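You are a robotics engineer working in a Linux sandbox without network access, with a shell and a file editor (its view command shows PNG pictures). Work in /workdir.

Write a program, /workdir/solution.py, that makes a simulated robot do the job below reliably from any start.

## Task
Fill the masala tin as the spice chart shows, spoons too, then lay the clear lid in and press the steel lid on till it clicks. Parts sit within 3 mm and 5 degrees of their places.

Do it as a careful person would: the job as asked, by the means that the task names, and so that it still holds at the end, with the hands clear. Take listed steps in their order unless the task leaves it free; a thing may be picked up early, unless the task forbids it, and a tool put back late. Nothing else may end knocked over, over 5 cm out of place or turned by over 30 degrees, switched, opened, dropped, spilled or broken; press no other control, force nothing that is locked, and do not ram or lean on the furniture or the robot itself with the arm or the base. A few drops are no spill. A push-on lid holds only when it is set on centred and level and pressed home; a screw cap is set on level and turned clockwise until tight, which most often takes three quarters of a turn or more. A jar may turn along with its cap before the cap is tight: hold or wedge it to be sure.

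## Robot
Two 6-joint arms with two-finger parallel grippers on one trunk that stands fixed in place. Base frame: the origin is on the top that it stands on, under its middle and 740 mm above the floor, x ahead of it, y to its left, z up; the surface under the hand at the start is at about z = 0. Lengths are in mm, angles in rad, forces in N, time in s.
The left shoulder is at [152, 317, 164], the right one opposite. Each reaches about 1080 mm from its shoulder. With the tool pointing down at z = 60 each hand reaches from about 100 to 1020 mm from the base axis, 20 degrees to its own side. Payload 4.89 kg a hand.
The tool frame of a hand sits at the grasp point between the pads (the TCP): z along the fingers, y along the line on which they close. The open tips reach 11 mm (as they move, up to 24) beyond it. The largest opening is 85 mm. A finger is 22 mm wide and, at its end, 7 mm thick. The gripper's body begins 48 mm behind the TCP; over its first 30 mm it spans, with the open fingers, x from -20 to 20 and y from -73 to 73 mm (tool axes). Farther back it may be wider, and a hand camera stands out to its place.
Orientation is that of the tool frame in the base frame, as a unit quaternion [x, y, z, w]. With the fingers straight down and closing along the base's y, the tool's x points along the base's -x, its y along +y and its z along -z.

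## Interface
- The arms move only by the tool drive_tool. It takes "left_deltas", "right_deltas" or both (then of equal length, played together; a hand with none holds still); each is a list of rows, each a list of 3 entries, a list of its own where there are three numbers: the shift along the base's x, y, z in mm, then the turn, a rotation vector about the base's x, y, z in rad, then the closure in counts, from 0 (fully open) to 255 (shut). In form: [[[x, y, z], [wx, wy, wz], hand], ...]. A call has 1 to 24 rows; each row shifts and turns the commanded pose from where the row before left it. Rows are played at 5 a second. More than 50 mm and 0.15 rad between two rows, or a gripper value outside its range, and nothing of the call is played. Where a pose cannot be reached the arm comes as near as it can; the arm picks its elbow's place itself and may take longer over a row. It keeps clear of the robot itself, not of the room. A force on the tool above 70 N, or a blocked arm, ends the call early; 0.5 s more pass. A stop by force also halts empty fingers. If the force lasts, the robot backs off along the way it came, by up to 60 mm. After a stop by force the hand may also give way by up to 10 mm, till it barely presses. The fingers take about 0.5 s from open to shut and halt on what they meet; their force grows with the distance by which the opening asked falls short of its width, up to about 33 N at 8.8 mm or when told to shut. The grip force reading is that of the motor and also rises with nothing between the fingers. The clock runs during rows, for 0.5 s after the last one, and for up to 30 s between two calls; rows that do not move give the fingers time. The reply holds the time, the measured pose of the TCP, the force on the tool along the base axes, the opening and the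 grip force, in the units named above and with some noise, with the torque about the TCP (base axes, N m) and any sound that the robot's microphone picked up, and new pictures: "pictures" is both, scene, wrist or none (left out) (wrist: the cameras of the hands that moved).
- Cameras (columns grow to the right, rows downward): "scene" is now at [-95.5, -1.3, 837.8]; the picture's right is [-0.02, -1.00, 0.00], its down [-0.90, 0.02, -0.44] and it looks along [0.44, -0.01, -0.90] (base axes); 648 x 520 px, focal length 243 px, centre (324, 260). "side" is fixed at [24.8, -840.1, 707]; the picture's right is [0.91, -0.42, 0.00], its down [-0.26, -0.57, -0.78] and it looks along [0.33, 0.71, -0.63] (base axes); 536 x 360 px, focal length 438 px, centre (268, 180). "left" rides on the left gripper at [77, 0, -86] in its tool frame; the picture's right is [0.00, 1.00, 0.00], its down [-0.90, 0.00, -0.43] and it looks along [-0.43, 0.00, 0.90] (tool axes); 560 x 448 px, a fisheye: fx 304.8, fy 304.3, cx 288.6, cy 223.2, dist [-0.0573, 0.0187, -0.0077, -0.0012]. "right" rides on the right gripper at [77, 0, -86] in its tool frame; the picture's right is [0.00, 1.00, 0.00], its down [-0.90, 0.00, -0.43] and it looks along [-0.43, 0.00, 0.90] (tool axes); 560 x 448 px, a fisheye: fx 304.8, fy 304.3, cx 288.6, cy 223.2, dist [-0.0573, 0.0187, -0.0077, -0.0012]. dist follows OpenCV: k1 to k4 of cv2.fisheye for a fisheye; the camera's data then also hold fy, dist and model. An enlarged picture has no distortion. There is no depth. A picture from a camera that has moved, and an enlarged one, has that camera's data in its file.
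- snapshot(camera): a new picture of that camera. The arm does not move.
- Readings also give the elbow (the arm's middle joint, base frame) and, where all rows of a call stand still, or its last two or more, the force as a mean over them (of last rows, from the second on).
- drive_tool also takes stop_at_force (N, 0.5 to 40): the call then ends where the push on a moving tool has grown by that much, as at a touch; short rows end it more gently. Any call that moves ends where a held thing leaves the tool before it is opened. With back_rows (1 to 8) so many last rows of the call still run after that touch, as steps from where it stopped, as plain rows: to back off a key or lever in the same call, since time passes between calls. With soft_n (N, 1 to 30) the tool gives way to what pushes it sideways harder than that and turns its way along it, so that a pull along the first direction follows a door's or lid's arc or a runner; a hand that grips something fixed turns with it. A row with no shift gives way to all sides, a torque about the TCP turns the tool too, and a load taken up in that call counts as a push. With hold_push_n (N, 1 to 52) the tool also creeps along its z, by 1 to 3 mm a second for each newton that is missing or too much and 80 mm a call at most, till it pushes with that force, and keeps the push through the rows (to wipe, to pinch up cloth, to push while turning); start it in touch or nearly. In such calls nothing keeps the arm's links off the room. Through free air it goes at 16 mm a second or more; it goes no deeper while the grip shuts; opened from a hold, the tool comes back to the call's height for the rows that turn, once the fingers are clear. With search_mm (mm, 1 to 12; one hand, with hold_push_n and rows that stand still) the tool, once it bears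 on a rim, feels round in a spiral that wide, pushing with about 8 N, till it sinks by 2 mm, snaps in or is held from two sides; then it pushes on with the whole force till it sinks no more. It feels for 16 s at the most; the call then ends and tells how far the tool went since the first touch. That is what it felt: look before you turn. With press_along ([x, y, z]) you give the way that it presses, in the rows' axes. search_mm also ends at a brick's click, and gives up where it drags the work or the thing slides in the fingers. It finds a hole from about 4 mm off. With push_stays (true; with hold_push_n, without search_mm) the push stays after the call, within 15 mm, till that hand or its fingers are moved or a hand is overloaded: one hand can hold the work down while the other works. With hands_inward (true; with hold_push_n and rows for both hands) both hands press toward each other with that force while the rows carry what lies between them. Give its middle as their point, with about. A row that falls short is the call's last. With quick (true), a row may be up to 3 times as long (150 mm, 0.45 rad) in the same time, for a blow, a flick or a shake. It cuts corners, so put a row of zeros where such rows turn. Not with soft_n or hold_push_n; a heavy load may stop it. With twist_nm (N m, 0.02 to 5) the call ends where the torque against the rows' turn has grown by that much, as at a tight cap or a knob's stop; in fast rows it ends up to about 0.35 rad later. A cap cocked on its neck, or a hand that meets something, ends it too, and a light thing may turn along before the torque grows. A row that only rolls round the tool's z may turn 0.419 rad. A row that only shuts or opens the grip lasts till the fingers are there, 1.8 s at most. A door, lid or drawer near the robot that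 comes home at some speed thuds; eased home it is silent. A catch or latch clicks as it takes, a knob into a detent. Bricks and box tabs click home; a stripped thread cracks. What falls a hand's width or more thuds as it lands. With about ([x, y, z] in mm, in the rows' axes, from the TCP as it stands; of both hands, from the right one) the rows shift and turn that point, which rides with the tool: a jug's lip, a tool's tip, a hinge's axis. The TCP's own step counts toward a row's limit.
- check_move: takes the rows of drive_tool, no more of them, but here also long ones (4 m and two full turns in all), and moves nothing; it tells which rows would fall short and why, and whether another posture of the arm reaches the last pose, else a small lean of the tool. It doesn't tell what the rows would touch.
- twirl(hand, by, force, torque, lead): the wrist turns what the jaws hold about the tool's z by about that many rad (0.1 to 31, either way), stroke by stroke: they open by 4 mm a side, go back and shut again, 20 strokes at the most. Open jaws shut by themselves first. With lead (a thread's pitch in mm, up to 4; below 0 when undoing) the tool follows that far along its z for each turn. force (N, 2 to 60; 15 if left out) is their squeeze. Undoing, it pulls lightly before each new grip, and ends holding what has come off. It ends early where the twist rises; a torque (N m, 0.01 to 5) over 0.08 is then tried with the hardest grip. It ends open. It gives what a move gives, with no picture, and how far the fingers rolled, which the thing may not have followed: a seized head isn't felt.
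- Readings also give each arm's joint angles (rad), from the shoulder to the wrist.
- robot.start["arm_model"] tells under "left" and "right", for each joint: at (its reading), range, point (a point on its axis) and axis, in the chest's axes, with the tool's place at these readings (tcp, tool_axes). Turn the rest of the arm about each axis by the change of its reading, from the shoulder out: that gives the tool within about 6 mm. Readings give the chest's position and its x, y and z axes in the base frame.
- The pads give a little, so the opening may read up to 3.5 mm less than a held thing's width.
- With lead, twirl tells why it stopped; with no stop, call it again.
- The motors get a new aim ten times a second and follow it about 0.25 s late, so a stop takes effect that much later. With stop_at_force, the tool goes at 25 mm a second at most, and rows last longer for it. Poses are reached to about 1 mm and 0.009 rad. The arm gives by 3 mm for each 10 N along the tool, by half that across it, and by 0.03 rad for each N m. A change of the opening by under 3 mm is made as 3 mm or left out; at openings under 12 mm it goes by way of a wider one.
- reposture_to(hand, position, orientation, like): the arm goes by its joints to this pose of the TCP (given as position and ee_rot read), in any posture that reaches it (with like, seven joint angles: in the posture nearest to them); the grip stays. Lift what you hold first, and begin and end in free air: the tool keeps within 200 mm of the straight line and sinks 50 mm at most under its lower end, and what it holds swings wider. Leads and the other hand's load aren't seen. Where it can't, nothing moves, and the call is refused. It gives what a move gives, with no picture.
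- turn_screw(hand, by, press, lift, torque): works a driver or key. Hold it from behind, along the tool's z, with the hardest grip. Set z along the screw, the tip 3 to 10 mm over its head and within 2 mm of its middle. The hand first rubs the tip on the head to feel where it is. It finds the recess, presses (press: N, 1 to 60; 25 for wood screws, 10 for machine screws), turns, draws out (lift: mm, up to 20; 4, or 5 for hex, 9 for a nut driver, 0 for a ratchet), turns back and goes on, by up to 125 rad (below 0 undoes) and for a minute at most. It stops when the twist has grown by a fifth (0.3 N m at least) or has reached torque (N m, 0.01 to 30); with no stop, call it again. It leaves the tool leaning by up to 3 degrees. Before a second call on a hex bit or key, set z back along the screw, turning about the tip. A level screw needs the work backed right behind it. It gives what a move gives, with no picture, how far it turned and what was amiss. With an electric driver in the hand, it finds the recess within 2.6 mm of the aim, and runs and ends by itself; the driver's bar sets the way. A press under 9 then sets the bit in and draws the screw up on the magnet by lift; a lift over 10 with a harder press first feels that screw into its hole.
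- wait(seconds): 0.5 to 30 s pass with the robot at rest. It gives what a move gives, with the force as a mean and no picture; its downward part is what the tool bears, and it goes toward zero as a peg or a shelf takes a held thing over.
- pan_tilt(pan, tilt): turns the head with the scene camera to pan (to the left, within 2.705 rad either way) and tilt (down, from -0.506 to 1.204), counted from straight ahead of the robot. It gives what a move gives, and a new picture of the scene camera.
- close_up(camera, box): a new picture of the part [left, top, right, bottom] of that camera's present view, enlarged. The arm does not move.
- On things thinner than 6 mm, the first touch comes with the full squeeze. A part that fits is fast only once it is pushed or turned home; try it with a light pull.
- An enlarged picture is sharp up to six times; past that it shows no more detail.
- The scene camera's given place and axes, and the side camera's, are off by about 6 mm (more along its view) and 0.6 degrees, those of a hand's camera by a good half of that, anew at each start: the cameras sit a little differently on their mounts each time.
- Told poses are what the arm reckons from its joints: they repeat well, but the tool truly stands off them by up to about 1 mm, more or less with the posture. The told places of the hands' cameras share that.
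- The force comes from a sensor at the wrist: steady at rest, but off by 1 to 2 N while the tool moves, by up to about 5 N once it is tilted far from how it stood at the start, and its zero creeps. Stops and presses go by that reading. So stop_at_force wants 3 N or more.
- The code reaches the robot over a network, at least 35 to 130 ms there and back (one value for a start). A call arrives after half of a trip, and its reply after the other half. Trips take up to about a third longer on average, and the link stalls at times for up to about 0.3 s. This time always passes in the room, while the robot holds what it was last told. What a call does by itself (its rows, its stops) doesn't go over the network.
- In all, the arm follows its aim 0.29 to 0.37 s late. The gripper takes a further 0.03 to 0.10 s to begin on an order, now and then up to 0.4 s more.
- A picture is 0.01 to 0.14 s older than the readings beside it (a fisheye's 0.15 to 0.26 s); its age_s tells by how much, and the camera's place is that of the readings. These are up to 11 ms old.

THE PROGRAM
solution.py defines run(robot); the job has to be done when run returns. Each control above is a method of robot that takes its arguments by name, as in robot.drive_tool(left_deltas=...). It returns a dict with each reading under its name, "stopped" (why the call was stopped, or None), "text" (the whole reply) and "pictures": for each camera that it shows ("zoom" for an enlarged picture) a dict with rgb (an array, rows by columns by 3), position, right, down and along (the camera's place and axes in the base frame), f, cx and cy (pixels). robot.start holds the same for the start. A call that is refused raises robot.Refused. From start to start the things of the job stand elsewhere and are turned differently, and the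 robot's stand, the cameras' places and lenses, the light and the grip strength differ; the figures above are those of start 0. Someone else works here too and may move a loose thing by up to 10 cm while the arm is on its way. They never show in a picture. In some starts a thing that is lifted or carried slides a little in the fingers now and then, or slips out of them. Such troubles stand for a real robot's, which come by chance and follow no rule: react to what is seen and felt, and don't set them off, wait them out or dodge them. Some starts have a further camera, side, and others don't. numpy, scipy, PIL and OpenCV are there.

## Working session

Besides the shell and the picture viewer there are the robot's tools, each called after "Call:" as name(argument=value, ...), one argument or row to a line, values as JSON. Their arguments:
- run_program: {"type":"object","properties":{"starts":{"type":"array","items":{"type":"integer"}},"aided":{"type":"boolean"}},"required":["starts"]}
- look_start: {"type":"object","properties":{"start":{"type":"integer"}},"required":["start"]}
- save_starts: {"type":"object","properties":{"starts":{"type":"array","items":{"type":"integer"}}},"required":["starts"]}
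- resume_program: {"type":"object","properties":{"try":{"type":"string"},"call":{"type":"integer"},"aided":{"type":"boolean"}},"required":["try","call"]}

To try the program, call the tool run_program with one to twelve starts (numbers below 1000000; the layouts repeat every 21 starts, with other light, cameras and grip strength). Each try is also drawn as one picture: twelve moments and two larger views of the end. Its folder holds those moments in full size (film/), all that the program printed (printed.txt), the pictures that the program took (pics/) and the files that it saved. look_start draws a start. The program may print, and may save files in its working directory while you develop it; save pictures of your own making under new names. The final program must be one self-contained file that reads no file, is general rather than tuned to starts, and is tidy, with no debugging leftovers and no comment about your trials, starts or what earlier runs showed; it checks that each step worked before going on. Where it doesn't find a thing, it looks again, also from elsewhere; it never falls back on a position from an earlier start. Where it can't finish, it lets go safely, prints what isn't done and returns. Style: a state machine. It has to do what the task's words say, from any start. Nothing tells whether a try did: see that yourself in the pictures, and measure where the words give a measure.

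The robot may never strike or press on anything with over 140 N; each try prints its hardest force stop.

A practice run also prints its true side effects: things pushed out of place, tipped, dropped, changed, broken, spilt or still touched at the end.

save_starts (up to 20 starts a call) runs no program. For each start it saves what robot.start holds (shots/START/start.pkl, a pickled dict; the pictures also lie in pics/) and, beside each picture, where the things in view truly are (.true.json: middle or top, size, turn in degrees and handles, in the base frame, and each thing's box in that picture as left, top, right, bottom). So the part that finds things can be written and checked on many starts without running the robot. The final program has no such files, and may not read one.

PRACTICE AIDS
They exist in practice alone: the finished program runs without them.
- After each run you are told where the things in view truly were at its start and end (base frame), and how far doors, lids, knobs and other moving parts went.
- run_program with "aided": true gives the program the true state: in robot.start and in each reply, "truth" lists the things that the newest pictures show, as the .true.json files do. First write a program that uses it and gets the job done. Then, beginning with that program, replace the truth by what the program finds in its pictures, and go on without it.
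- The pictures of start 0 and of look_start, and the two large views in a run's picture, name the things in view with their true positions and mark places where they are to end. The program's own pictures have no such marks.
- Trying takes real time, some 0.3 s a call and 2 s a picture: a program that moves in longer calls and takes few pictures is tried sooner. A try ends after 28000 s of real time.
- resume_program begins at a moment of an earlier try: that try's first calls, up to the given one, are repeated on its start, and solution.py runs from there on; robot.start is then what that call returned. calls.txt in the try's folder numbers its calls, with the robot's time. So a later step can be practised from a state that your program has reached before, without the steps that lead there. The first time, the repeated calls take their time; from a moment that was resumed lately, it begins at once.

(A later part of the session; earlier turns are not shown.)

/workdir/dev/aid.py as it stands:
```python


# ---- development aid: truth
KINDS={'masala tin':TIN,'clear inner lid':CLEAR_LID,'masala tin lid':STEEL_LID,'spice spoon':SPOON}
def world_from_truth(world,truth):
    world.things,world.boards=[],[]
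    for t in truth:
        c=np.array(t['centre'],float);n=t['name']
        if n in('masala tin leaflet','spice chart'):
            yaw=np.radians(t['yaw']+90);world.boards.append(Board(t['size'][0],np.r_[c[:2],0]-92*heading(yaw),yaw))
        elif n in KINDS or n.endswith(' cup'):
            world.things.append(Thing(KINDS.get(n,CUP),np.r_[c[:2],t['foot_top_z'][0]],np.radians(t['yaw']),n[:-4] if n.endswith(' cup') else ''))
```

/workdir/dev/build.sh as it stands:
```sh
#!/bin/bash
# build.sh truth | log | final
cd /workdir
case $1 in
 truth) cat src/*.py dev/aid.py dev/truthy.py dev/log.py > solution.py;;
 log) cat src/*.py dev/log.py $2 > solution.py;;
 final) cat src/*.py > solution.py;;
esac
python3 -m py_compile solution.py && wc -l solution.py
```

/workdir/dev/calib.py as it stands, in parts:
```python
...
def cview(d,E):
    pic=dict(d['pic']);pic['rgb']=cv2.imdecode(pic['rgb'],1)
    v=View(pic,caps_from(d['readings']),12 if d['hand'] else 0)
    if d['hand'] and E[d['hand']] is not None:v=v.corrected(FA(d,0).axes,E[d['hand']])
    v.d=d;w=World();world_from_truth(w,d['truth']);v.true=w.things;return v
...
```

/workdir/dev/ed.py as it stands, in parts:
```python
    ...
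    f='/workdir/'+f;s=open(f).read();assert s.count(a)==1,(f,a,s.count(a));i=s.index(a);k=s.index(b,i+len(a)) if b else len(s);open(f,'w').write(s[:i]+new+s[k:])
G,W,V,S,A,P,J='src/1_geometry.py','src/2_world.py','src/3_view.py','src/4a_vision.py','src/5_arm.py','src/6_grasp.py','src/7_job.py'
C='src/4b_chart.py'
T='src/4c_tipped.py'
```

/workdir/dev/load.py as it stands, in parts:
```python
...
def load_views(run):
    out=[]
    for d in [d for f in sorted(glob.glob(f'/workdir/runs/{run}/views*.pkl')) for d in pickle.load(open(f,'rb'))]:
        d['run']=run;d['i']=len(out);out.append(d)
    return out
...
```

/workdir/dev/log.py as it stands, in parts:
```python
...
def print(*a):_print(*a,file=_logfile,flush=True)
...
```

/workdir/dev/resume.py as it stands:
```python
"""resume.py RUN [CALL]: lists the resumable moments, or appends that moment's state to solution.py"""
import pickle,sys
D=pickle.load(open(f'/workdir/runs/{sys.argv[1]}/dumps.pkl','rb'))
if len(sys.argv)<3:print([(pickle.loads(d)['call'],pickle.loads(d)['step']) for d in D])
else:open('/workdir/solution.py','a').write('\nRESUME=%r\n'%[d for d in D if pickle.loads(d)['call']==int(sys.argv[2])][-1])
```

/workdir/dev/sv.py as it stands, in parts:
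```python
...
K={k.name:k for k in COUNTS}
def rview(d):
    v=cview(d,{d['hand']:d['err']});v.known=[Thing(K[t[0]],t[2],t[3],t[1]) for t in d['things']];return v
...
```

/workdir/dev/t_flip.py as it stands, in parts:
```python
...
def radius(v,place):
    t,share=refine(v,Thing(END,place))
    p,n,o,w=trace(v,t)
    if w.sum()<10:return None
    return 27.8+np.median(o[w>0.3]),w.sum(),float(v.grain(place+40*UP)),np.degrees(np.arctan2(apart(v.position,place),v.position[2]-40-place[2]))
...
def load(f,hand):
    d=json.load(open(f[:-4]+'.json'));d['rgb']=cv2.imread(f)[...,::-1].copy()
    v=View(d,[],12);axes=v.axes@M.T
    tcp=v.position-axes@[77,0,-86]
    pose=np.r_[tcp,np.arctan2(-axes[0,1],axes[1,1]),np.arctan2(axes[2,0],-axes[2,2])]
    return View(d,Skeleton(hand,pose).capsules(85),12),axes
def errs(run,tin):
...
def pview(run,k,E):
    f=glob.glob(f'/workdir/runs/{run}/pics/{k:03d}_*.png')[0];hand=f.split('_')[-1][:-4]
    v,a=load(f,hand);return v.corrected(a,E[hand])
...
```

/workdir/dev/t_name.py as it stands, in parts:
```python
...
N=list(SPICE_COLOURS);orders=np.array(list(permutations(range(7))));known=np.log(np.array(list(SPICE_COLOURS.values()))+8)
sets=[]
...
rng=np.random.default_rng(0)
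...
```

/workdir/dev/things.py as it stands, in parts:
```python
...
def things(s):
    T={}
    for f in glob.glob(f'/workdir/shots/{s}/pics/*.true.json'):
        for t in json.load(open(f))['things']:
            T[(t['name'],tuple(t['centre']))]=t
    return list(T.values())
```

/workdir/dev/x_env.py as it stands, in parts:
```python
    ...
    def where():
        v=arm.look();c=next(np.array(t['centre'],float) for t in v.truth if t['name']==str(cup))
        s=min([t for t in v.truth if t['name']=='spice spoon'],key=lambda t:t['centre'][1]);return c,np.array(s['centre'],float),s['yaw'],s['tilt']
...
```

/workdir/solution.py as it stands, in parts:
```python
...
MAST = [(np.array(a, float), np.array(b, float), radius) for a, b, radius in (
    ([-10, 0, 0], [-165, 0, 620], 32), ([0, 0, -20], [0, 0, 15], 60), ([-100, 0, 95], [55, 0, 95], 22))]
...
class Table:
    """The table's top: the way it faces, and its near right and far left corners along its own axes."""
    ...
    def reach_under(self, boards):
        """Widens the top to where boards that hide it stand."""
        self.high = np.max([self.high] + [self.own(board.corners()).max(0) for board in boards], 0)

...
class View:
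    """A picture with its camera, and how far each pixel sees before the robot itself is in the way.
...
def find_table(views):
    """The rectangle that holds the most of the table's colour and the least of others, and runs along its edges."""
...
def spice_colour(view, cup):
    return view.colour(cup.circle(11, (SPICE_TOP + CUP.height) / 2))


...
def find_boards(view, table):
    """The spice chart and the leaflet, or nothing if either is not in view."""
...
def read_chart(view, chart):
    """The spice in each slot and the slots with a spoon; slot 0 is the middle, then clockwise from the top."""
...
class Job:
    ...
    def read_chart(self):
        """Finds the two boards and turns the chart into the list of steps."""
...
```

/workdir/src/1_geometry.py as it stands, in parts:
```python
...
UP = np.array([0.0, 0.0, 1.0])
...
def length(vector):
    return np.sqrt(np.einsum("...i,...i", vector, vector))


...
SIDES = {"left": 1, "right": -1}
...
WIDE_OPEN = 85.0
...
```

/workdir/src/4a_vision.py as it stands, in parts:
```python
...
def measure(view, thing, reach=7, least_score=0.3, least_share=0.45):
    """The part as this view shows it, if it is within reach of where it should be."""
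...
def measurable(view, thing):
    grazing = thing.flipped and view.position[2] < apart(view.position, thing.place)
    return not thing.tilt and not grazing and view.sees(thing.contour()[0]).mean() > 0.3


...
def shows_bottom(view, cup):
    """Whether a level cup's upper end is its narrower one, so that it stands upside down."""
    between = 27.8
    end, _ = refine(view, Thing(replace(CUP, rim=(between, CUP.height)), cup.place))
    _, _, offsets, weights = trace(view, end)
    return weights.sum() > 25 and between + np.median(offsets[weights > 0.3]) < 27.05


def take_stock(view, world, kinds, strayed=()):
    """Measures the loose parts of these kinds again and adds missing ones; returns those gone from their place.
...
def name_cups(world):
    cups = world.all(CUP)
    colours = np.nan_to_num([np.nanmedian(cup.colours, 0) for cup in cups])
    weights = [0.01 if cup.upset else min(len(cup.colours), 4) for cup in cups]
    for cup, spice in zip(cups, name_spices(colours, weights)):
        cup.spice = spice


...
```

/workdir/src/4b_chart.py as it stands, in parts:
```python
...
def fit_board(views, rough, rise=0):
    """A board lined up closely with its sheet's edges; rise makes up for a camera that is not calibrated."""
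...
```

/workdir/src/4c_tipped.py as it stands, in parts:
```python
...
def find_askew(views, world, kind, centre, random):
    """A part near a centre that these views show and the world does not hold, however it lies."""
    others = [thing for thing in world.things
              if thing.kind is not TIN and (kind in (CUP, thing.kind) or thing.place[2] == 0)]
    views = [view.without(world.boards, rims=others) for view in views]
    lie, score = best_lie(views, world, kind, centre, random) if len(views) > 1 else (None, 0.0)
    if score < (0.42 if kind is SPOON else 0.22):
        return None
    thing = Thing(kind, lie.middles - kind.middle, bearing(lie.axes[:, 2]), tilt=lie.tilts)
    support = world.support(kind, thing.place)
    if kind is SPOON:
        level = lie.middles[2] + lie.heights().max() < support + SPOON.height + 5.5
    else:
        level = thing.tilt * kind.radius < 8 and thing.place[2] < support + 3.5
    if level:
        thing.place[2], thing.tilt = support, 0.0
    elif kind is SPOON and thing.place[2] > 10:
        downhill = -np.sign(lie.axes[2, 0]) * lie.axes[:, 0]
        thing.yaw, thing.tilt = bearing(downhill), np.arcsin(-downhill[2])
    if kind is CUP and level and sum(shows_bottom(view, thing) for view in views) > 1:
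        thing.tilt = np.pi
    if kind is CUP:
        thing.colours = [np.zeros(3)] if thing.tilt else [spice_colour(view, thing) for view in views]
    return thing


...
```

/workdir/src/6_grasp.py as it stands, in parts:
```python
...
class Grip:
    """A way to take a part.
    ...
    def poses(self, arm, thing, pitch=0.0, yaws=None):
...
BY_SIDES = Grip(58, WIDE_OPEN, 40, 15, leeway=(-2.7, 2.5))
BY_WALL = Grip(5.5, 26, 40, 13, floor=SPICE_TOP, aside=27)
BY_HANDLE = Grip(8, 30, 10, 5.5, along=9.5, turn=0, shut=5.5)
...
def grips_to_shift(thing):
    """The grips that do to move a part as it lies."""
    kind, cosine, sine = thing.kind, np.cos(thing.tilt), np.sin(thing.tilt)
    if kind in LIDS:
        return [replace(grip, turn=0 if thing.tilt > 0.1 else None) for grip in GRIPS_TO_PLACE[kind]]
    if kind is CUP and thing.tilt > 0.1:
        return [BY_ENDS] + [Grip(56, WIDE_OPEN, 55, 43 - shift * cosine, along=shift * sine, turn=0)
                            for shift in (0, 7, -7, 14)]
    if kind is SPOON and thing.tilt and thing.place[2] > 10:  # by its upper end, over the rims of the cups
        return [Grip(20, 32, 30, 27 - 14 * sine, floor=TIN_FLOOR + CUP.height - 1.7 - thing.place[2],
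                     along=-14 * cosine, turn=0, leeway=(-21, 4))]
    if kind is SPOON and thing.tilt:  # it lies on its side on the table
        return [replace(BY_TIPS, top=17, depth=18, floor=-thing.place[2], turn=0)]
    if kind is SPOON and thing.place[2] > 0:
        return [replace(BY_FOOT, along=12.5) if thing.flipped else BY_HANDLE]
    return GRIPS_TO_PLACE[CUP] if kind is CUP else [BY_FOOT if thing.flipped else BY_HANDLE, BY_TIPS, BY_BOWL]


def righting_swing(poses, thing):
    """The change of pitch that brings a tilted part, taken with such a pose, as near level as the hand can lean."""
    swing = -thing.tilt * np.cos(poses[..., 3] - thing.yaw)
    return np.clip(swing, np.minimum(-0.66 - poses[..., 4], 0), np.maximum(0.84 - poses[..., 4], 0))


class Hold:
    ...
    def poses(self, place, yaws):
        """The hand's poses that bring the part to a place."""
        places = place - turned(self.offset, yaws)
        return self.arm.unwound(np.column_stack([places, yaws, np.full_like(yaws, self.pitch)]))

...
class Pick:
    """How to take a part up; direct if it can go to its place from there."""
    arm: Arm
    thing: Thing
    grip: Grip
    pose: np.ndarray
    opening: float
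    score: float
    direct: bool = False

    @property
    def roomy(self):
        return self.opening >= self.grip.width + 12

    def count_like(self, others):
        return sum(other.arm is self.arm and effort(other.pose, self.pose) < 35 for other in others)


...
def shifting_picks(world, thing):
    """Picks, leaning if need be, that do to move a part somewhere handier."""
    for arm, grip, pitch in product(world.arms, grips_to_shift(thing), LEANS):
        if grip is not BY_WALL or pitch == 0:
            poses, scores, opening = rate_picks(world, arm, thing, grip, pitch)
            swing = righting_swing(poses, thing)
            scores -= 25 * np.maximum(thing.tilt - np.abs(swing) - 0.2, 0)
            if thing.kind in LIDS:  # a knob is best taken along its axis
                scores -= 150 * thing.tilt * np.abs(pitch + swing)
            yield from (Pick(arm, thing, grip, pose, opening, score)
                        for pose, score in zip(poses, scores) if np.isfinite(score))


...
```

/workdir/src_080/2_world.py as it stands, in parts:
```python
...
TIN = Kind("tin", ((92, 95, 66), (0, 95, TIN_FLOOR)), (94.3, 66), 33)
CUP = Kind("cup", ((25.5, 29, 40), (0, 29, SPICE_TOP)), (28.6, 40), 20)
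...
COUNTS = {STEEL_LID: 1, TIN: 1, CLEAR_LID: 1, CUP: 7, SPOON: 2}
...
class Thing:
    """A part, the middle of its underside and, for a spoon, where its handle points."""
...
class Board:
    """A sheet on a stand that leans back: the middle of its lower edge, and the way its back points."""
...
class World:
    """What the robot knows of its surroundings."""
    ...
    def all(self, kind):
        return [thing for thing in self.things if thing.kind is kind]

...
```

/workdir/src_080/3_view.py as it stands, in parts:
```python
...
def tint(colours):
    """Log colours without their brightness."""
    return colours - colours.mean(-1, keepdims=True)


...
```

```bash
cd /workdir/dev && cat >> t_name.py <<'EOF'
print('equal weights')
def margin2(c,w,names,sc,centre):
    u=w>.5;o=(c-known[orders])[:,u];o-=centre(o,1)[:,None]
    cost=np.mean(np.log1p((length(tint(o))**2+.5*o.mean(-1)**2)/sc**2),1)
    right=(orders==[N.index(n) for n in names])[:,u].all(1)
    return cost[~right].min()/cost[right][0]
for centre in (np.mean,np.median):
  for sc in (.15,.3):
    m=np.array([margin2(*s[2:],sc,centre) for s in sets])
    bad=[]
    for s in sets[::3]:
        c,w=s[2].copy(),s[3].copy();i=rng.integers(7);c[i]=np.array([.5,.4,.53])+rng.normal(0,.2);w[i]=4
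        bad.append(margin2(c,w,s[4],sc,centre)<1)
    print(centre.__name__,sc,np.percentile(m,[0,.2,1,5,50]),[(s[0],s[1]) for s,x in zip(sets,m) if x<1.05][:8],'odd cup misnames',np.mean(bad,0))
s=[s for s in sets if s[:2]==('061_start75',12)][0];print(s[2:],)
EOF
python3 t_name.py | tail -14; grep -n "examine\|forget" /workdir/runs/061_start75/log.txt | cut -c1-170 | head -20
```

```text
0.3 [0.2  1.75 1.96 2.87] [('061_start75', 12)] odd cup misnames [0.75 0.02]
10 [0.13 2.05 2.23 3.83] [('061_start75', 12)] odd cup misnames [0.78 0.3 ]
equal weights
mean 0.15 [0.23 1.56 1.62 1.75 2.23] [('061_start75', 12)] odd cup misnames 0.5708333333333333
mean 0.3 [0.16 1.73 1.91 2.03 2.91] [('061_start75', 12)] odd cup misnames 0.71875
median 0.15 [0.27 1.3  1.35 1.63 2.18] [('061_start75', 12)] odd cup misnames 0.3416666666666667
median 0.3 [0.17 1.53 1.79 1.97 2.75] [('061_start75', 12)] odd cup misnames 0.3145833333333333
(array([[-0.22, -0.65, -0.85],
       [ 0.34,  0.07, -0.15],
       [-1.13, -1.37, -1.19],
       [-0.26, -0.16, -0.63],
       [ 0.54,  0.13, -1.24],
       [ 0.46,  0.34,  0.5 ],
       [ 0.  ,  0.  ,  0.  ]]), array([3.  , 4.  , 4.  , 4.  , 4.  , 4.  , 0.01]), ['chilli', 'coriander', 'mustard', 'cardamom', 'turmeric', 'salt', 'cumin'])
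48:   forget chilli cup [111.7 155.   84.5]
52:[211] t307 cpu9.5 examine chilli cup cup [ 48.2 228.3   6.4] yaw 121 tilt 87 False  mir 0 true [([49.0, 229.0, 28.0], 87)]
59:[238] t358 cpu10.5 examine cumin cup cup [ 95.3 186.1   7.5] yaw 16 tilt 87 False  mir 0 true [([95.0, 186.0, 28.0], 87)]
66:[266] t408 cpu11.0 examine cumin cup cup [ 82.3 156.7   0. ] yaw -104 tilt 0 False  mir 0 true [([82.0, 155.0, 20.0], 0)]
74:   forget chilli cup [250.4 277.9  85.8]
78:[301] t459 cpu9.9 examine chilli cup cup [183.2 293.4   5. ] yaw 119 tilt 88 False  mir 0 true [([183.0, 293.0, 28.0], 87)]
84:   forget cumin cup [240.9 313.9  25.8]
88:[329] t508 cpu10.6 examine cumin cup cup [196.9 314.7   0. ] yaw -104 tilt 0 False  mir 0 true [([196.0, 313.0, 20.0], 0)]
```

```bash
cd /workdir && python3 - <<'EOF'
p='src/4c_tipped.py';s=open(p).read()
a="        thing.colours = [np.zeros(3)] if thing.tilt else [spice_colour(view, thing) for view in views]\n"
assert a in s
s=s.replace(a,"        thing.colours = [np.zeros(3) if thing.tilt else np.nanmedian([spice_colour(view, thing) for view in views], 0)]\n")
open(p,'w').write(s)
EOF
dev/build.sh final; awk 'length>120' solution.py
cat > dev/t_chart2.py <<'EOF'
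from sv import *
import glob,os
from multiprocessing import Pool
def one(run):
    try:
        V=pickle.load(open(f'/workdir/runs/{run}/views.pkl','rb'));V=[d for d in V if d['state']=='read_chart']
    except Exception:return None
    if len(V)<2:return None
    s,z=(cview(d,{}) for d in V[-2:]);b=find_boards(s,Table(*V[-2]['table']))
    return str(b and read_chart(z,b[0]))
if __name__=='__main__':
    print(Counter(Pool(4).map(one,[os.path.basename(r) for r in glob.glob('/workdir/runs/0[5-7]*')])))
EOF
cd dev && time python3 t_chart2.py; cd ..; cat > dev/st172.py <<'EOF'
"""builds a resume state for 080_start172 just after the slip, from its pictures"""
from t_flip import *
run='080_start172';E=errs(run,[301,-101,0])
def sview(k):
    f=glob.glob(f'/workdir/runs/{run}/pics/{k:03d}_*.png')[0];d=json.load(open(f[:-4]+'.json'));d['rgb']=cv2.imread(f)[...,::-1].copy();return View(d,MAST)
table=find_table([sview(12),sview(13)]);boards=find_boards(sview(14),table);table.reach_under(boards)
print(table,boards)
pickle.dump((E,table,boards),open('/tmp/st172.pkl','wb'))
EOF
cd dev; python3 st172.py
```

```text
2351 solution.py
Counter({None: 78, "(['salt', 'chilli', 'coriander', 'mustard', 'turmeric', 'cumin', 'cardamom'], [1, 4])": 57})
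Table(yaw=np.float64(-0.11780972450961724), low=array([ -76., -356.]), high=array([723.3 , 379.54])) [Board(width=300.0, foot=array([ 535.75, -297.86,    0.  ]), yaw=np.float64(-0.1044763911762839)), Board(width=420.0, foot=array([587.42, 101.39,   0.  ]), yaw=np.float64(-0.16095622792272374))]
real	0m48.838s
user	1m17.134s
sys	0m17.186s
```

```bash
cd /workdir/dev && cat >> st172.py <<'EOF'
d9=pickle.loads(pickle.load(open('/workdir/runs/070_start109/dumps.pkl','rb'))[1]);print(d9['table'],[a[2] for a in d9['arms']])
w=World();w.table=Table(table.yaw,*d9['table'][1:]);w.boards=boards;w.things=[Thing(TIN,np.array([301.,-101,0]))]
V=[pview(run,k,E) for k in (21,24,28,31,35,42,45,49,52,56,60,64,67,71,75,81)]
w.boards=[fit_board(V[:10],b) for b in boards]
for v in V:take_stock(v,w,COUNTS)
name_cups(w);print([(str(t),t.place.round(),len(t.colours)) for t in w.things])
C={t.spice:t for t in w.all(CUP)};C['salt'].place=np.array([301.,-101,4]);w.things.remove(C['mustard'])
steps=[(k,s,n,w.things.index(C[s]) if s and s!='mustard' else None,{}) for k,s,n,i,t in d9['steps']]
arms=[(255 if h=='left' else 0,E[h],a[2],a[3]) for h,a in zip(SIDES,d9['arms'])]
d=dict(call=110,step='mustard cup',table=(w.table.yaw,w.table.low,w.table.high),boards=[(b.width,b.foot,b.yaw) for b in w.boards],things=[(t.kind.name,t.place,t.yaw,t.spice,t.colours,t.misses,t.fallen,t.flipped,t.tilt) for t in w.things],steps=steps,pattern=table.yaw,arm='left',arms=arms)
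pickle.dump([pickle.dumps(d)],open(f'/workdir/runs/{run}/dumps.pkl','wb'))
EOF
python3 st172.py && cd .. && dev/build.sh log && python3 dev/resume.py 080_start172 110
```

```text
Table(yaw=np.float64(-0.11780972450961724), low=array([ -76., -356.]), high=array([723.3 , 379.54])) [Board(width=300.0, foot=array([ 535.75, -297.86,    0.  ]), yaw=np.float64(-0.1044763911762839)), Board(width=420.0, foot=array([587.42, 101.39,   0.  ]), yaw=np.float64(-0.16095622792272374))]
(np.float64(-0.09599310885968812), array([ -76., -748.]), array([728.86, 596.  ])) [array([378.4 , 451.95, 404.  ,   0.1 ,   0.  ]), array([ 378.4 , -451.95,  404.  ,   -0.1 ,    0.  ])]
[('tin', array([ 301., -101.,    0.]), 0), ('salt cup', array([ 460., -242.,    0.]), 5), ('coriander cup', array([280., 106.,   0.]), 7), ('spoon', array([375., 126.,   0.]), 0), ('chilli cup', array([131.,  18.,   0.]), 6), ('cumin cup', array([462., -87.,   0.]), 6), ('turmeric cup', array([  76., -133.,    0.]), 5), ('clear lid', array([312., 321.,   0.]), 0), ('mustard cup', array([524., 183.,   0.]), 2), ('cardamom cup', array([  84., -263.,    0.]), 1), ('steel lid', array([ 271., -483.,    0.]), 0), ('spoon', array([470., 321.,   0.]), 0)]
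2466 solution.py
```

Call:
resume_program(
  try="080_start172",
  call=110,
  aided=true,
)

```text
start 172: the program ran to its end; ended at 1911 s after 1104 calls; force stops 0; side effects: none; picture: runs/081_start172/film.png
truly, at the start (base frame, mm): masala tin middle [301.0, -101.0, 33.0], turned -97.0 degrees; salt cup middle [460.0, -239.0, 20.0], turned -72.0 degrees; turmeric cup middle [75.0, -132.0, 20.0], turned -169.0 degrees; mustard cup middle [524.0, 183.0, 20.0], turned -78.0 degrees; coriander cup middle [280.0, 106.0, 20.0], turned 109.0 degrees; chilli cup middle [131.0, 18.0, 20.0], turned -52.0 degrees; cardamom cup middle [84.0, -262.0, 20.0], turned -175.0 degrees; cumin cup middle [463.0, -86.0, 20.0], turned 122.0 degrees; spice spoon middle [375.0, 125.0, 5.0], turned 14.0 degrees; spice spoon middle [470.0, 321.0, 5.0], turned 68.0 degrees; clear inner lid middle [313.0, 323.0, 9.0], turned -93.0 degrees; masala tin lid middle [272.0, -481.0, 18.0], turned -31.0 degrees; spice chart middle [628.0, -311.0, 133.0], turned -95.0 degrees; masala tin leaflet middle [675.0, 82.0, 133.0], turned -99.0 degrees
truly, at the end (base frame, mm): masala tin middle [245.0, -114.0, 33.0], turned -102.0 degrees; salt cup middle [245.0, -114.0, 24.0], turned -50.0 degrees; turmeric cup middle [185.0, -107.0, 24.0], turned 102.0 degrees; mustard cup middle [210.0, -163.0, 24.0], turned 39.0 degrees; coriander cup middle [268.0, -169.0, 24.0], turned 86.0 degrees; chilli cup middle [306.0, -120.0, 24.0], turned 83.0 degrees; cardamom cup middle [281.0, -67.0, 24.0], turned -151.0 degrees; cumin cup middle [220.0, -59.0, 24.0], turned 11.0 degrees; spice spoon middle [375.0, 125.0, 5.0], turned 14.0 degrees; spice spoon middle [470.0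, 321.0, 5.0], turned 68.0 degrees; clear inner lid middle [313.0, 323.0, 9.0], turned -93.0 degrees; masala tin lid middle [272.0, -481.0, 18.0], turned -31.0 degrees; spice chart middle [628.0, -311.0, 133.0], turned -95.0 degrees
closed False troubles ['the fingers met something on the way to the chilli cup', 'the fingers met something on the way to the chilli cup', 'the fingers met something on the way to the chilli cup', 'the fingers met something on the way to the chilli cup', 'the fingers did not close on the chilli cup'] tries salt cup:nu1 mustard cup:ap9pu1se1nu2 turmeric cup:ap1pu1se1nu3 coriander cup:ap1pu1se1nu3 chilli cup:ap1pu1se1nu5 cumin cup:ap1pu1se1nu3 cardamom cup:ap2pu1se1nu3 chilli spoon:ap25
```

```bash
cd /workdir && head -40 runs/081_start172/log.txt | cut -c1-200
```

```text
[110] t164 cpu0.3 search None tin[ 301. -101.] cup[ 301. -101.] cup[280. 106.] spo[375. 126.] cup[131.  18.] cup[462. -87.] cup[  76. -133.] cle[312. 321.] cup[  84. -263.] ste[ 271. -481.] spo[470. 3
   askew cup [ 260.4 -190.8   20. ] views [1, 2, 3, 4] score 0.42 [ 272.9 -277.9   18.4]
[114] t178 cpu9.4 examine None cup [ 272.9 -277.9   -1.6] yaw -173 tilt 179 False  mir 0 true []
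[126] t196 cpu1.1 approach mustard cup right [ 273.  -277.9   37.1    6.8    0. ] w56 a-0 o85.0 direct False s-41
[132] t203 cpu0.1 grasp mustard cup w 55.7
   lower short -0.5 above [ 0.4 -0.2] xy err [ 0.1 -0.1] F [-1.1  0.4  4.4]
[136] t210 cpu0.1 set_aside mustard cup 
   askew cup [ 280.1 -290.     0. ] views [7, 8, 9, 10] score 0.40 [ 259.2 -285.2   18.3]
[141] t225 cpu10.9 examine mustard cup cup [ 259.2 -285.2   -1.7] yaw 146 tilt 179 False  mir 0 true [([260.0, -285.0, 20.0], 180)]
[153] t242 cpu1.0 approach mustard cup right [ 261.  -286.4   22.2  -33.6   15. ] w56 a0 o85.0 direct False s-37
[157] t249 cpu0.1 grasp mustard cup w 56.8
   lower short -2.1 above [ 0.  -0.3] xy err [-0.2 -0.1] F [-1.1  1.4  3.3]
[161] t256 cpu0.6 set_aside mustard cup 
   askew cup [ 299.8 -290.2    0. ] views [13, 14, 15, 16] score 0.40 [ 288.9 -285.1   18.2]
[166] t271 cpu10.1 examine mustard cup cup [ 288.9 -285.1   -1.8] yaw -175 tilt 180 False  mir 0 true []
[178] t286 cpu0.9 approach mustard cup right [ 288.9 -285.1   37.     5.1    0. ] w56 a-0 o85.0 direct False s-37
[182] t293 cpu0.1 grasp mustard cup w 55.2
   lower short -1.1 above [0.4 0.7] xy err [0.3 0.7] F [-1.   0.8  4.7]
[186] t300 cpu0.1 set_aside mustard cup 
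   askew cup [ 280.3 -289.4    0. ] views [19, 20, 21, 22] score 0.40 [ 249.8 -290.5   18.3]
[191] t315 cpu10.7 examine mustard cup cup [ 249.8 -290.5   -1.7] yaw 167 tilt 179 False  mir 0 true [([250.0, -290.0, 20.0], 180)]
[203] t331 cpu1.1 approach mustard cup right [ 251.9 -291.    22.2  -12.9   15. ] w56 a0 o85.0 direct False s-37
[207] t339 cpu0.1 grasp mustard cup w 56.8
   lower short -1.8 above [ 0.9 -0.2] xy err [-0.1 -0.1] F [-0.7  1.   2.8]
[211] t347 cpu1.0 set_aside mustard cup 
   askew cup [ 299.9 -290.1    0. ] views [25, 26, 27, 28] score 0.39 [ 305.4 -284.8   18.1]
[216] t362 cpu10.4 examine mustard cup cup [ 305.4 -284.8   -1.9] yaw 156 tilt 180 False  mir 0 true []
[228] t378 cpu0.8 approach mustard cup right [ 305.5 -284.8   36.8  -24.5    0. ] w56 a-0 o85.0 direct False s-27
[232] t385 cpu0.1 grasp mustard cup w 55.7
   lower short -1.2 above [ 0.8 -0.7] xy err [ 0.2 -0.3] F [-0.9  1.2  4.7]
[236] t392 cpu0.1 set_aside mustard cup 
   askew cup [ 300.2 -290.3    0. ] views [31, 32, 33, 34] score 0.41 [ 283.4 -288.4   18.1]
[241] t407 cpu10.5 examine mustard cup cup [ 283.4 -288.4   -1.9] yaw -174 tilt 179 False  mir 0 true []
[253] t422 cpu0.9 approach mustard cup right [ 283.5 -288.3   36.8    6.4    0. ] w56 a-0 o85.0 direct False s-33
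[257] t429 cpu0.1 grasp mustard cup w 55.2
   lower short -1.0 above [0.2 0.2] xy err [-0.1  0.3] F [-0.7  1.   4.2]
[261] t436 cpu0.1 set_aside mustard cup 
   askew cup [ 279.9 -289.7    0. ] views [37, 38, 39, 40] score 0.54 [ 297.4 -288.4   27.1]
[266] t451 cpu10.0 examine mustard cup cup [ 297.4 -288.4    7.1] yaw 151 tilt 88 False  mir 0 true [([297.0, -289.0, 28.0], 87)]
[278] t467 cpu0.9 approach mustard cup right [ 303.5 -291.9   38.6  -29.5    0. ] w56 a-7 o85.0 direct False s13
```

```bash
cd /workdir && sed -n 41,110p runs/081_start172/log.txt | grep -v "lower short\|trim" | cut -c1-170; python3 -c "
import pickle;d=pickle.loads(pickle.load(open('runs/080_start172/dumps.pkl','rb'))[0]);print([(s[0],s[1],s[3] and d['things'][s[3]][0]) for s in d['steps']])"; sed -n 112,200p src/1_geometry.py
```

```text
[282] t473 cpu0.1 grasp mustard cup w 55.7
[286] t480 cpu0.1 set_aside mustard cup 
   askew cup [ 301.1 -289.8    0. ] views [43, 44, 45, 46] score 0.64 [ 316.3 -312.8   18.9]
[291] t495 cpu10.6 examine mustard cup cup [ 316.3 -312.8    0. ] yaw -42 tilt 0 False  mir 0 true [([316.0, -313.0, 20.0], 0)]
[303] t495 cpu0.2 approach mustard cup right [ 316.3 -312.8   44.4   -6.     0. ] w58 a0 o85.0 direct True s49
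[304] t508 cpu0.2 inspect mustard cup saltcu:0.2
[307] t514 cpu0.4 approach mustard cup right [ 314.9 -313.9   44.4   -6.     0. ] w58 a0 o85.0 direct True s49
[311] t519 cpu0.1 grasp mustard cup w 57.7
[315] t533 cpu0.6 put mustard cup 
[323] t537 cpu0.2 inspect mustard cup saltcu:0.5 mustcu:0.5
[328] t541 cpu0.5 approach turmeric cup right [  75.7 -132.    44.4   60.     0. ] w58 a0 o85.0 direct True s41
[332] t547 cpu0.1 grasp turmeric cup w 57.7
[336] t563 cpu2.5 put turmeric cup 
[345] t572 cpu0.4 inspect turmeric cup saltcu:0.7 mustcu:0.4 turmcu:0.3 turmsp:0.7/14.1deg
[353] t581 cpu0.4 approach coriander cup left [279.5 105.9  44.4 -36.    0. ] w58 a0 o85.0 direct True s41
[359] t588 cpu0.1 grasp coriander cup w 56.8
[364] t606 cpu1.5 put coriander cup 
[373] t613 cpu0.4 inspect coriander cup saltcu:1.0 mustcu:0.9 turmcu:0.4 coricu:1.0 turmsp:0.4/14.1deg
[381] t617 cpu0.4 approach chilli cup left [ 131.2   18.6   44.4 -132.     0. ] w58 a0 o85.0 direct True s38
[385] t624 cpu0.1 grasp chilli cup w 56.8
[390] t645 cpu3.4 put chilli cup 
[400] t654 cpu0.4 inspect chilli cup saltcu:0.9 mustcu:0.9 turmcu:0.2 coricu:1.0 chilcu:0.3 chilsp:0.5/-120.7deg turmsp:0.5/14.1deg
[408] t664 cpu0.4 approach cumin cup right [463.1 -86.6  44.4  24.    0. ] w58 a0 o85.0 direct True s37
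[414] t670 cpu0.1 grasp cumin cup w 57.1
[419] t689 cpu1.6 put cumin cup 
[429] t700 cpu0.4 inspect cumin cup saltcu:0.9 mustcu:0.6 turmcu:0.4 coricu:1.2 chilcu:0.4 cumicu:0.8 chilsp:0.5/-120.7deg turmsp:0.6/14.1deg
[438] t712 cpu4.2 approach cardamom cup right [  82.9 -258.5   40.9  -78.   -27. ] w58 a0 o85.0 direct False s20
[443] t719 cpu0.1 grasp cardamom cup w 57.1
[448] t726 cpu0.8 set_aside cardamom cup 
[453] t732 cpu0.6 approach cardamom cup right [  78.4 -182.9   51.     3.     0. ] w5.5 a0 o26 direct True s38
[457] t737 cpu0.1 grasp cardamom cup w 5.3
[461] t753 cpu0.8 put cardamom cup 
[470] t760 cpu0.5 inspect cardamom cup saltcu:0.8 mustcu:0.7 turmcu:0.3 coricu:1.1 chilcu:0.4 cumicu:0.7 cardcu:0.7 chilsp:0.4/-120.7deg turmsp:0.7/14.1deg
[478] t770 cpu5.1 approach chilli spoon right [ 361.2 -108.2   48.4  -27.     0. ] w58 a0 o62.0 direct True s17
[482] t774 cpu0.0 grasp chilli spoon w 62.4
grasp: the fingers met something on the way to the chilli cup
[484] t776 cpu0.0 recover chilli spoon 
[485] t783 cpu0.4 inspect chilli spoon saltcu:0.9 mustcu:0.8 turmcu:0.5 coricu:1.3 chilcu:0.3 cumicu:0.8 cardcu:0.7 chilsp:0.5/-120.7deg turmsp:0.6/14.1deg
[492] t793 cpu4.9 approach chilli spoon right [ 361.3 -108.6   48.4   12.     0. ] w58 a0 o62.0 direct True s16
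[496] t796 cpu0.0 grasp chilli spoon w 62.4
grasp: the fingers met something on the way to the chilli cup
[498] t798 cpu0.0 recover chilli spoon 
[499] t804 cpu0.4 inspect chilli spoon saltcu:0.9 mustcu:0.8 turmcu:0.4 coricu:1.2 chilcu:0.7 cumicu:0.6 cardcu:1.2 chilsp:0.9/-120.7deg turmsp:0.7/14.1deg
[506] t812 cpu4.9 approach chilli spoon right [ 362.  -109.1   48.4  153.     0. ] w58 a0 o62.0 direct True s15
[510] t816 cpu0.0 grasp chilli spoon w 62.4
grasp: the fingers met something on the way to the chilli cup
[512] t817 cpu0.0 recover chilli spoon 
[513] t827 cpu0.4 inspect chilli spoon saltcu:0.6 mustcu:0.5 turmcu:0.4 coricu:1.7 chilcu:1.0 cumicu:0.5 cardcu:1.2 chilsp:1.0/-120.7deg turmsp:0.7/14.1deg
[521] t839 cpu0.1 nudge_cup coriander cup 
[529] t851 cpu0.4 inspect coriander cup saltcu:1.0 mustcu:0.8 turmcu:0.4 coricu:0.5 chilcu:0.6 cumicu:0.7 cardcu:1.2 chilsp:0.8/-120.7deg turmsp:0.5/14.1deg
[538] t861 cpu4.9 approach chilli spoon right [ 364.3 -108.6   48.4  192.     0. ] w58 a0 o62.0 direct True s15
[542] t864 cpu0.0 grasp chilli spoon w 62.4
grasp: the fingers met something on the way to the chilli cup
[544] t866 cpu0.0 recover chilli spoon 
[545] t876 cpu0.4 inspect chilli spoon saltcu:0.5 mustcu:0.4 turmcu:0.4 coricu:0.7 chilcu:0.9 cumicu:0.5 cardcu:1.3 chilsp:0.9/-120.7deg turmsp:0.8/14.1deg
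[('cup', 'salt', 'cup'), ('cup', 'mustard', None), ('cup', 'turmeric', 'cup'), ('cup', 'coriander', 'cup'), ('cup', 'chilli', 'cup'), ('cup', 'cumin', 'cup'), ('cup', 'cardamom', 'cup'), ('spoon', 'chilli', 'cup'), ('spoon', 'turmeric', 'cup'), ('clear lid', '', None), ('steel lid', '', None)]
    return np.min([apart(points, UP) - 55] + [apart(points, shoulder) - 70 for shoulder in SHOULDERS.values()], 0)


def tip_reach(opening):
    """How far the fingertips stand beyond the TCP."""
    return np.interp(opening, [0, 20, 40, 58, 70, WIDE_OPEN], [24, 24, 22.5, 19.4, 16.2, 11])


def finger_points(opening):
    """Points on the fingers' surfaces, in the tool frame."""
    return np.array([[x * half_width, side * (opening / 2 + out), tip_reach(opening) - height]
                     for x, side, (height, out, half_width) in product((-1, 0, 1), (-1, 1), FINGER_OUTLINE)])


def hand_spheres(opening):
    """Spheres round the gripper's links, body and camera: rows of centre (tool frame) and radius."""
    links = [[0, side * y, z, 18] for side in (-1, 1) for y, z in (
        (19 + opening / 2, -38), (35 + 0.3 * opening, -55), (50 + opening / 10, -75))]
    return np.array(links + [[0, 0, -z, 40] for z in (88, 112, 136, 160)] + [[72, 0, -95, 26]], float)


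def sight_line(distance):
    """Points from a hand's camera most of the way to a point so far beyond the TCP, in the tool frame."""
    return np.linspace([77, 0, -60], [0, 0, distance], 12)[:-3]


class Skeleton:
    """One arm's links for a batch of poses, with the elbow up."""

    def __init__(self, hand, poses):
        poses = np.atleast_2d(poses)
        self.tcp, self.axes = poses[:, :3], tool_axes(poses)
        side, pointing = SIDES[hand], self.axes[..., 2]
        shoulder = np.tile(SHOULDERS[hand], (len(poses), 1))
        wrist = self.tcp - WRIST_TO_TCP * pointing
        radius, towards = apart(wrist, shoulder), bearing(wrist - shoulder)
        self.pan = towards + side * np.arcsin(np.minimum(1, WRIST_OFFSET / radius))
        ahead, leftward = heading(self.pan), heading(self.pan + np.pi / 2)
        offset = -side * leftward
        link = np.cross(pointing, leftward)
        link /= length(link)[:, None]
        bend = wrist - WRIST_LINK * link
        out, rise = ((bend - shoulder) * ahead).sum(1), bend[:, 2] - shoulder[:, 2]
        span = np.hypot(out, rise)
        cosine = (UPPER_ARM ** 2 + span ** 2 - FOREARM ** 2) / (2 * UPPER_ARM * span)
        lift = (np.arctan2(rise, out) + np.arccos(np.clip(cosine, -1, 1)))[:, None]
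        elbow = shoulder + UPPER_ARM * (np.cos(lift) * ahead + np.sin(lift) * UP)
        spare_turn = np.pi - np.abs(self.pan - poses[:, 3])
        self.in_reach = ((radius > WRIST_OFFSET + 30) & (span < UPPER_ARM + FOREARM - 25)
                         & (np.abs(towards) < 2.4) & (spare_turn * np.cos(poses[:, 4]) > 0.15))
        self.links = {
            "base": (shoulder - 200 * UP, shoulder + 20 * UP, 65),
            "housing": (shoulder + 38 * offset, shoulder + 158 * offset, 62),
            "upper arm": (shoulder + 138 * offset, elbow + 138 * offset, 58),
            "elbow": (elbow + 158 * offset, elbow, 62),
            "forearm": (elbow, bend - 127 * offset, 48),
            "wrist 1": (bend - 147 * offset, bend - 7 * offset, 42),
            "wrist 2": (bend - 15 * link, bend + 110 * link, 42),
            "wrist 3": (wrist - 20 * pointing, wrist + 70 * pointing, 42)}

    def from_tool(self, points):
        return self.tcp[:, None] + points @ self.axes.transpose(0, 2, 1)

    def spheres(self, *names):
        """Centres and radii of spheres strung along these links."""
        centres = [np.linspace(*self.links[name][:2], 5, axis=1) for name in names]
        return np.concatenate(centres, 1), np.repeat([self.links[name][2] for name in names], 5)

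    def capsules(self, opening):
        """The whole arm at its first pose, as rows of start, end and radius."""
        y, tip = opening / 2 + 4, tip_reach(opening) - 3
        parts = [([0, 0, -88], [0, 0, -170], 42), ([30, 0, -110], [72, 0, -95], 26)]
        for side in (-1, 1):
            parts += [([x, side * y, tip], [x, side * y, tip - 34], 5) for x in (-7.5, 0, 7.5)]
            parts += [([0, side * (y + 6), tip - 9], [0, side * (y + 7), -30], 10),
                      ([0, side * (y + 14), -38], [0, side * 50, -80], 22),
                      ([0, side * (y + 6), -40], [0, 0, -75], 22)]
        hand = [(*self.from_tool(np.array([a, b], float))[0], radius) for a, b, radius in parts]
        return [(a[0], b[0], radius) for a, b, radius in self.links.values()] + hand


def twist(hand, poses):
    """How far the wrist is turned from the middle of its range."""
    return Skeleton(hand, poses).pan - poses[..., 3]
```

```bash
cd /workdir && python3 - <<'EOF'
def edit(p,*pairs):
    s=open(p).read()
    for a,b in pairs:
        assert s.count(a)==1,(a,s.count(a))
        s=s.replace(a,b)
    open(p,'w').write(s)
edit('dev/st172.py',("if s and s!='mustard'","if k=='cup' and s!='mustard'"))
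edit('src/2_world.py',('''    @property
    def rim_height(self):''','''    @property
    def bottom_up(self):
        return self.tilt > 2.9

    @property
    def rim_height(self):'''))
edit('src/4c_tipped.py',("level = thing.tilt * kind.radius < 8","level = np.sin(thing.tilt) * kind.radius < 8"))
edit('src/6_grasp.py',('''    if kind is CUP and thing.tilt > 0.1:
''','''    if kind is CUP and thing.bottom_up:
        return [BY_WAIST]
    if kind is CUP and thing.tilt > 0.1:
'''),("BY_WALL = Grip(","BY_WAIST = Grip(56, WIDE_OPEN, 40, 26)\nBY_WALL = Grip("),
('''    swing = -thing.tilt * np.cos(poses[..., 3] - thing.yaw)
''','''    swing = -thing.tilt * np.cos(poses[..., 3] - thing.yaw)
    if thing.kind is CUP and thing.bottom_up:  # either way will do
        swing = np.where(poses[..., 4] > 0.1, -np.pi, np.pi)
'''),
('''                scores -= 150 * thing.tilt * np.abs(pitch + swing)
''','''                scores -= 150 * thing.tilt * np.abs(pitch + swing)
            if grip is BY_WAIST:  # after a short swing the cup would fall back
                scores -= 80 * np.maximum(1.4 - np.abs(swing), 0)
'''))
EOF
dev/build.sh final; cd dev; python3 st172.py >/dev/null && cd .. && dev/build.sh log && python3 dev/resume.py 080_start172 110
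```

```text
2362 solution.py
2477 solution.py
```

Call:
resume_program(
  try="080_start172",
  call=110,
  aided=true,
)

```text
start 172: the program ran to its end; ended at 804 s after 427 calls; force stops 0; side effects: none; picture: runs/082_start172/film.png
truly, at the start (base frame, mm): masala tin middle [301.0, -101.0, 33.0], turned -97.0 degrees; salt cup middle [460.0, -239.0, 20.0], turned -72.0 degrees; turmeric cup middle [75.0, -132.0, 20.0], turned -169.0 degrees; mustard cup middle [524.0, 183.0, 20.0], turned -78.0 degrees; coriander cup middle [280.0, 106.0, 20.0], turned 109.0 degrees; chilli cup middle [131.0, 18.0, 20.0], turned -52.0 degrees; cardamom cup middle [84.0, -262.0, 20.0], turned -175.0 degrees; cumin cup middle [463.0, -86.0, 20.0], turned 122.0 degrees; spice spoon middle [375.0, 125.0, 5.0], turned 14.0 degrees; spice spoon middle [470.0, 321.0, 5.0], turned 68.0 degrees; clear inner lid middle [313.0, 323.0, 9.0], turned -93.0 degrees; masala tin lid middle [272.0, -481.0, 18.0], turned -31.0 degrees; spice chart middle [628.0, -311.0, 133.0], turned -95.0 degrees; masala tin leaflet middle [675.0, 82.0, 133.0], turned -99.0 degrees
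truly, at the end (base frame, mm): masala tin middle [302.0, -101.0, 33.0], turned -96.0 degrees; salt cup middle [302.0, -101.0, 24.0], turned -45.0 degrees; turmeric cup middle [242.0, -95.0, 24.0], turned 108.0 degrees; mustard cup middle [267.0, -150.0, 24.0], turned 167.0 degrees; coriander cup middle [327.0, -157.0, 24.0], turned 82.0 degrees; chilli cup middle [362.0, -108.0, 24.0], turned -91.0 degrees; cardamom cup middle [338.0, -53.0, 24.0], turned -147.0 degrees; cumin cup middle [278.0, -46.0, 24.0], turned -163.0 degrees; spice spoon middle [362.0, -108.0, 33.0], turned -96.0 degrees; spice spoon middle [242.0, -94.0, 33.0], turned -96.0 degrees; clear inner lid middle [302.0, -101.0, 53.0], turned -153.0 degrees; masala tin lid middle [302.0, -101.0, 72.0], turned 38.0 degrees; spice chart middle [628.0, -311.0, 133.0], turned -95.0 degrees
closed True troubles [] tries mustard cup:ap4pu1se1nu1 coriander cup:ap2pu2se1 cardamom cup:ap2pu1se1 turmeric spoon:ap1pu1se1nu1 steel lid:ap3pu1se1pr1
```

```bash
cd /workdir && head -24 runs/082_start172/log.txt | cut -c1-170; tail -18 runs/082_start172/log.txt | cut -c1-170
```

```text
[110] t164 cpu0.3 search None tin[ 301. -101.] cup[ 301. -101.] cup[280. 106.] spo[375. 126.] cup[131.  18.] cup[462. -87.] cup[  76. -133.] cle[312. 321.] cup[  84. -263
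   askew cup [ 275.8 -275.1    0. ] views [1, 2, 3, 4] score 0.46 [ 273.5 -277.8   18.7]
[114] t179 cpu10.2 examine None cup [ 273.5 -277.8    0. ] yaw -178 tilt 180 False  mir 0 true []
[127] t198 cpu1.8 approach mustard cup right [ 280.  -281.1   22.2  -18.    57. ] w56 a0 o85.0 direct False s-17
   trim [ 0.7 -0.4] -> [-0.2 -0.4]
[133] t208 cpu0.1 grasp mustard cup w 56.3
   lower short -3.7 above [ 0.5 -0.4] xy err [ 0.1 -0.7] F [-0.6  1.   2.6]
[138] t218 cpu0.2 set_aside mustard cup 
   askew cup [ 280.1 -290.6    0. ] views [7, 8, 9, 10] score 0.56 [ 287.1 -286.7   26.8]
[144] t238 cpu10.6 examine mustard cup cup [ 287.1 -286.7    6.8] yaw 120 tilt 88 False  mir 0 true [([287.0, -287.0, 28.0], 87)]
[157] t255 cpu1.0 approach mustard cup right [ 279.  -272.6   37.7  -60.1  -15. ] w56 a14 o85.0 direct False s14
[162] t263 cpu0.1 grasp mustard cup w 57.7
   lower short -2.0 above [0.5 0.7] xy err [0.4 0.6] F [-1.6  2.4  4.2]
[166] t270 cpu0.1 set_aside mustard cup 
   askew cup [ 280.4 -289.4    0. ] views [13, 14, 15, 16] score 0.63 [ 279.  -285.3   18.5]
[171] t284 cpu11.4 examine mustard cup cup [ 279.  -285.3    0. ] yaw -40 tilt 0 False  mir 0 true [([279.0, -286.0, 20.0], 0)]
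[183] t284 cpu0.3 approach mustard cup right [ 279.  -285.3   44.4   15.     0. ] w58 a0 o85.0 direct True s45
[184] t297 cpu0.2 inspect mustard cup saltcu:0.5
[187] t302 cpu0.4 approach mustard cup right [ 278.1 -286.6   44.4   15.     0. ] w58 a0 o85.0 direct True s45
[191] t308 cpu0.1 grasp mustard cup w 56.8
   lower short -0.1 above [0.2 0.2] xy err [0.2 0.1] F [-0.4 -0.4  1. ]
[195] t320 cpu0.8 put mustard cup 
[203] t324 cpu0.2 inspect mustard cup saltcu:0.8 mustcu:1.2
[208] t328 cpu0.5 approach turmeric cup right [  76.4 -132.    44.4   60.     0. ] w58 a0 o85.0 direct True s39
[478] t740 cpu2.2 approach steel lid right [ 274.2 -482.5   43.4  -24.    15. ] w29 a0 o64 direct False s24
   trim [ 0.8 -1. ] -> [-0.2  0.2]
[484] t748 cpu0.1 grasp steel lid w 29.7
   lower short 0.4 above [-0.3  0.5] xy err [-0.9  0.3] F [-0.7  1.3  1.1]
[490] t754 cpu0.3 set_aside steel lid 
[495] t754 cpu0.4 approach steel lid right [ 319.1 -469.7   42.3  -42.     0. ] w29 a0 o64 direct True s46
[496] t760 cpu0.2 inspect steel lid saltcu:0.6 mustcu:0.2 turmcu:1.0 coricu:0.1 chilcu:0.8 cumicu:0.6 cardcu:0.7 chilsp:0.7/-0.3deg turmsp:0.7/-0.3deg cl:0.9
[501] t765 cpu0.5 approach steel lid right [ 319.4 -469.4   42.3  -42.     0. ] w29 a0 o64 direct True s46
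   trim [ 0.4 -0.7] -> [0.3 0.3]
[505] t771 cpu0.1 grasp steel lid w 29.7
   lower short 1.6 above [-0.3 -0.7] xy err [-0.2 -0.4] F [-0.5  0.5 -1. ]
[510] t785 cpu0.6 put steel lid 
[521] t788 cpu0.2 inspect steel lid saltcu:0.6 mustcu:0.2 turmcu:1.0 coricu:0.1 chilcu:0.8 cumicu:0.6 cardcu:0.7 chilsp:0.7/-0.3deg turmsp:0.7/-0.3deg cl:0.9 st:0.0
   STOP call 534 press F 26 None {}
   TEXT ["right joints allow a turn about the tool's z of: [2.967, -2.967]", 'heard: snap']
[525] t801 cpu0.1 press steel lid 
The tin is filled and closed.
[535] t804 cpu0.0 finish steel lid 
```

```bash
cd /workdir && dev/build.sh final && cat > dev/t_flip2.py <<'EOF'
from t_flip import *
def one(run):
    out=[]
    try:V=load_views(run)
    except Exception:return []
    for i,d in enumerate(V):
        if d.get('err') is None or d['state'] not in('approach','examine'):continue
        if d['state']=='approach' and not d['step'].endswith('cup'):continue
        v=rview(d)
        if d['state']=='approach':cups=[t for t in v.known if t.kind is CUP and str(t)==d['step'] and t.place[2] in(0,4)]
        else:cups=[Thing(CUP,np.array(t['centre'])-20*UP) for t in d['truth'] if t['name'].endswith('cup') and t['tilt']<2]
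        for c in cups:
            if not measurable(v,c):continue
            c=measure(v,c)
            if c:out.append((run,i,d['state'],bool(shows_bottom(v,c)),radius(v,c.place)))
    return out
if __name__=='__main__':
    run='080_start172';E=errs(run,[301,-101,0]);d=pickle.loads(pickle.load(open(f'/workdir/runs/{run}/dumps.pkl','rb'))[0])
    w=World();w.table=Table(*d['table']);w.boards=[Board(*b) for b in d['boards']];w.things=[Thing(K[t[0]],*t[1:]) for t in d['things']]
    t=find_askew([pview(run,k,E) for k in(139,143,146,149)],w,CUP,np.array([260.4,-190.8,20]),np.random.default_rng(0));print(t.place,t.tilt)
    runs=[os.path.basename(os.path.dirname(r)) for r in glob.glob('/workdir/runs/0[4-7]*/views.pkl')]
    R=sum(Pool(4).map(one,runs),[])
    print(Counter((r[2],r[3]) for r in R));print([(r[:3],np.array(r[4])) for r in R if r[3]][:20])
    print(np.percentile([r[4][0] for r in R if r[4] and r[2]=='approach'],[0,.5,1,5,50]))
EOF
cd dev && time python3 t_flip2.py
```

```text
2362 solution.py
[ 272.95 -278.01    0.  ] 3.141592653589793
Counter({('examine', False): 4890, ('approach', False): 838, ('examine', True): 27})
[(('045_start45', 39, 'examine'), array([26.6 , 61.53,  1.25, 65.94])), (('045_start45', 44, 'examine'), array([26.42, 40.  ,  1.21, 66.36])), (('045_start45', 64, 'examine'), array([26.83, 47.88,  0.77, 49.47])), (('045_start45', 64, 'examine'), array([26.53, 58.97,  1.3 , 66.85])), (('045_start45', 85, 'examine'), array([26.05, 49.9 ,  1.67, 72.06])), (('045_start39', 41, 'examine'), array([27.04, 65.65,  1.03, 59.9 ])), (('045_start39', 44, 'examine'), array([27.  , 49.  ,  1.04, 60.3 ])), (('045_start39', 60, 'examine'), array([27.04, 57.94,  0.84, 51.94])), (('045_start39', 180, 'examine'), array([25.86, 47.02,  1.77, 73.02])), (('045_start41',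 36, 'examine'), array([26.89, 61.82,  1.21, 64.96])), (('045_start41', 38, 'examine'), array([27.02, 41.  ,  0.75, 46.99])), (('045_start41', 39, 'examine'), array([27.05, 41.81,  0.94, 47.49])), (('045_start35', 39, 'examine'), array([27.03, 26.  ,  1.25, 64.77])), (('045_start35', 41, 'examine'), array([26.83, 59.9 ,  1.04, 59.35])), (('051_start47', 30, 'examine'), array([26.93, 65.06,  1.17, 64.9 ])), (('051_start47', 32, 'examine'), array([27.01, 58.39,  1.72, 72.97])), (('051_start47', 43, 'examine'), array([26.9 , 38.89,  1.26, 66.48])), (('051_start47', 44, 'examine'), array([26.51, 45.8 ,  1.31, 67.42])), (('046_start35', 15, 'examine'), array([27.03, 29.14,  1.66, 71.39])), (('045_start38', 38, 'examine'), array([26.81, 63.  ,  1.06, 59.93]))]
[27.68 27.74 27.76 27.9  28.44]
real	2m22.849s
user	4m18.699s
sys	0m4.089s
```

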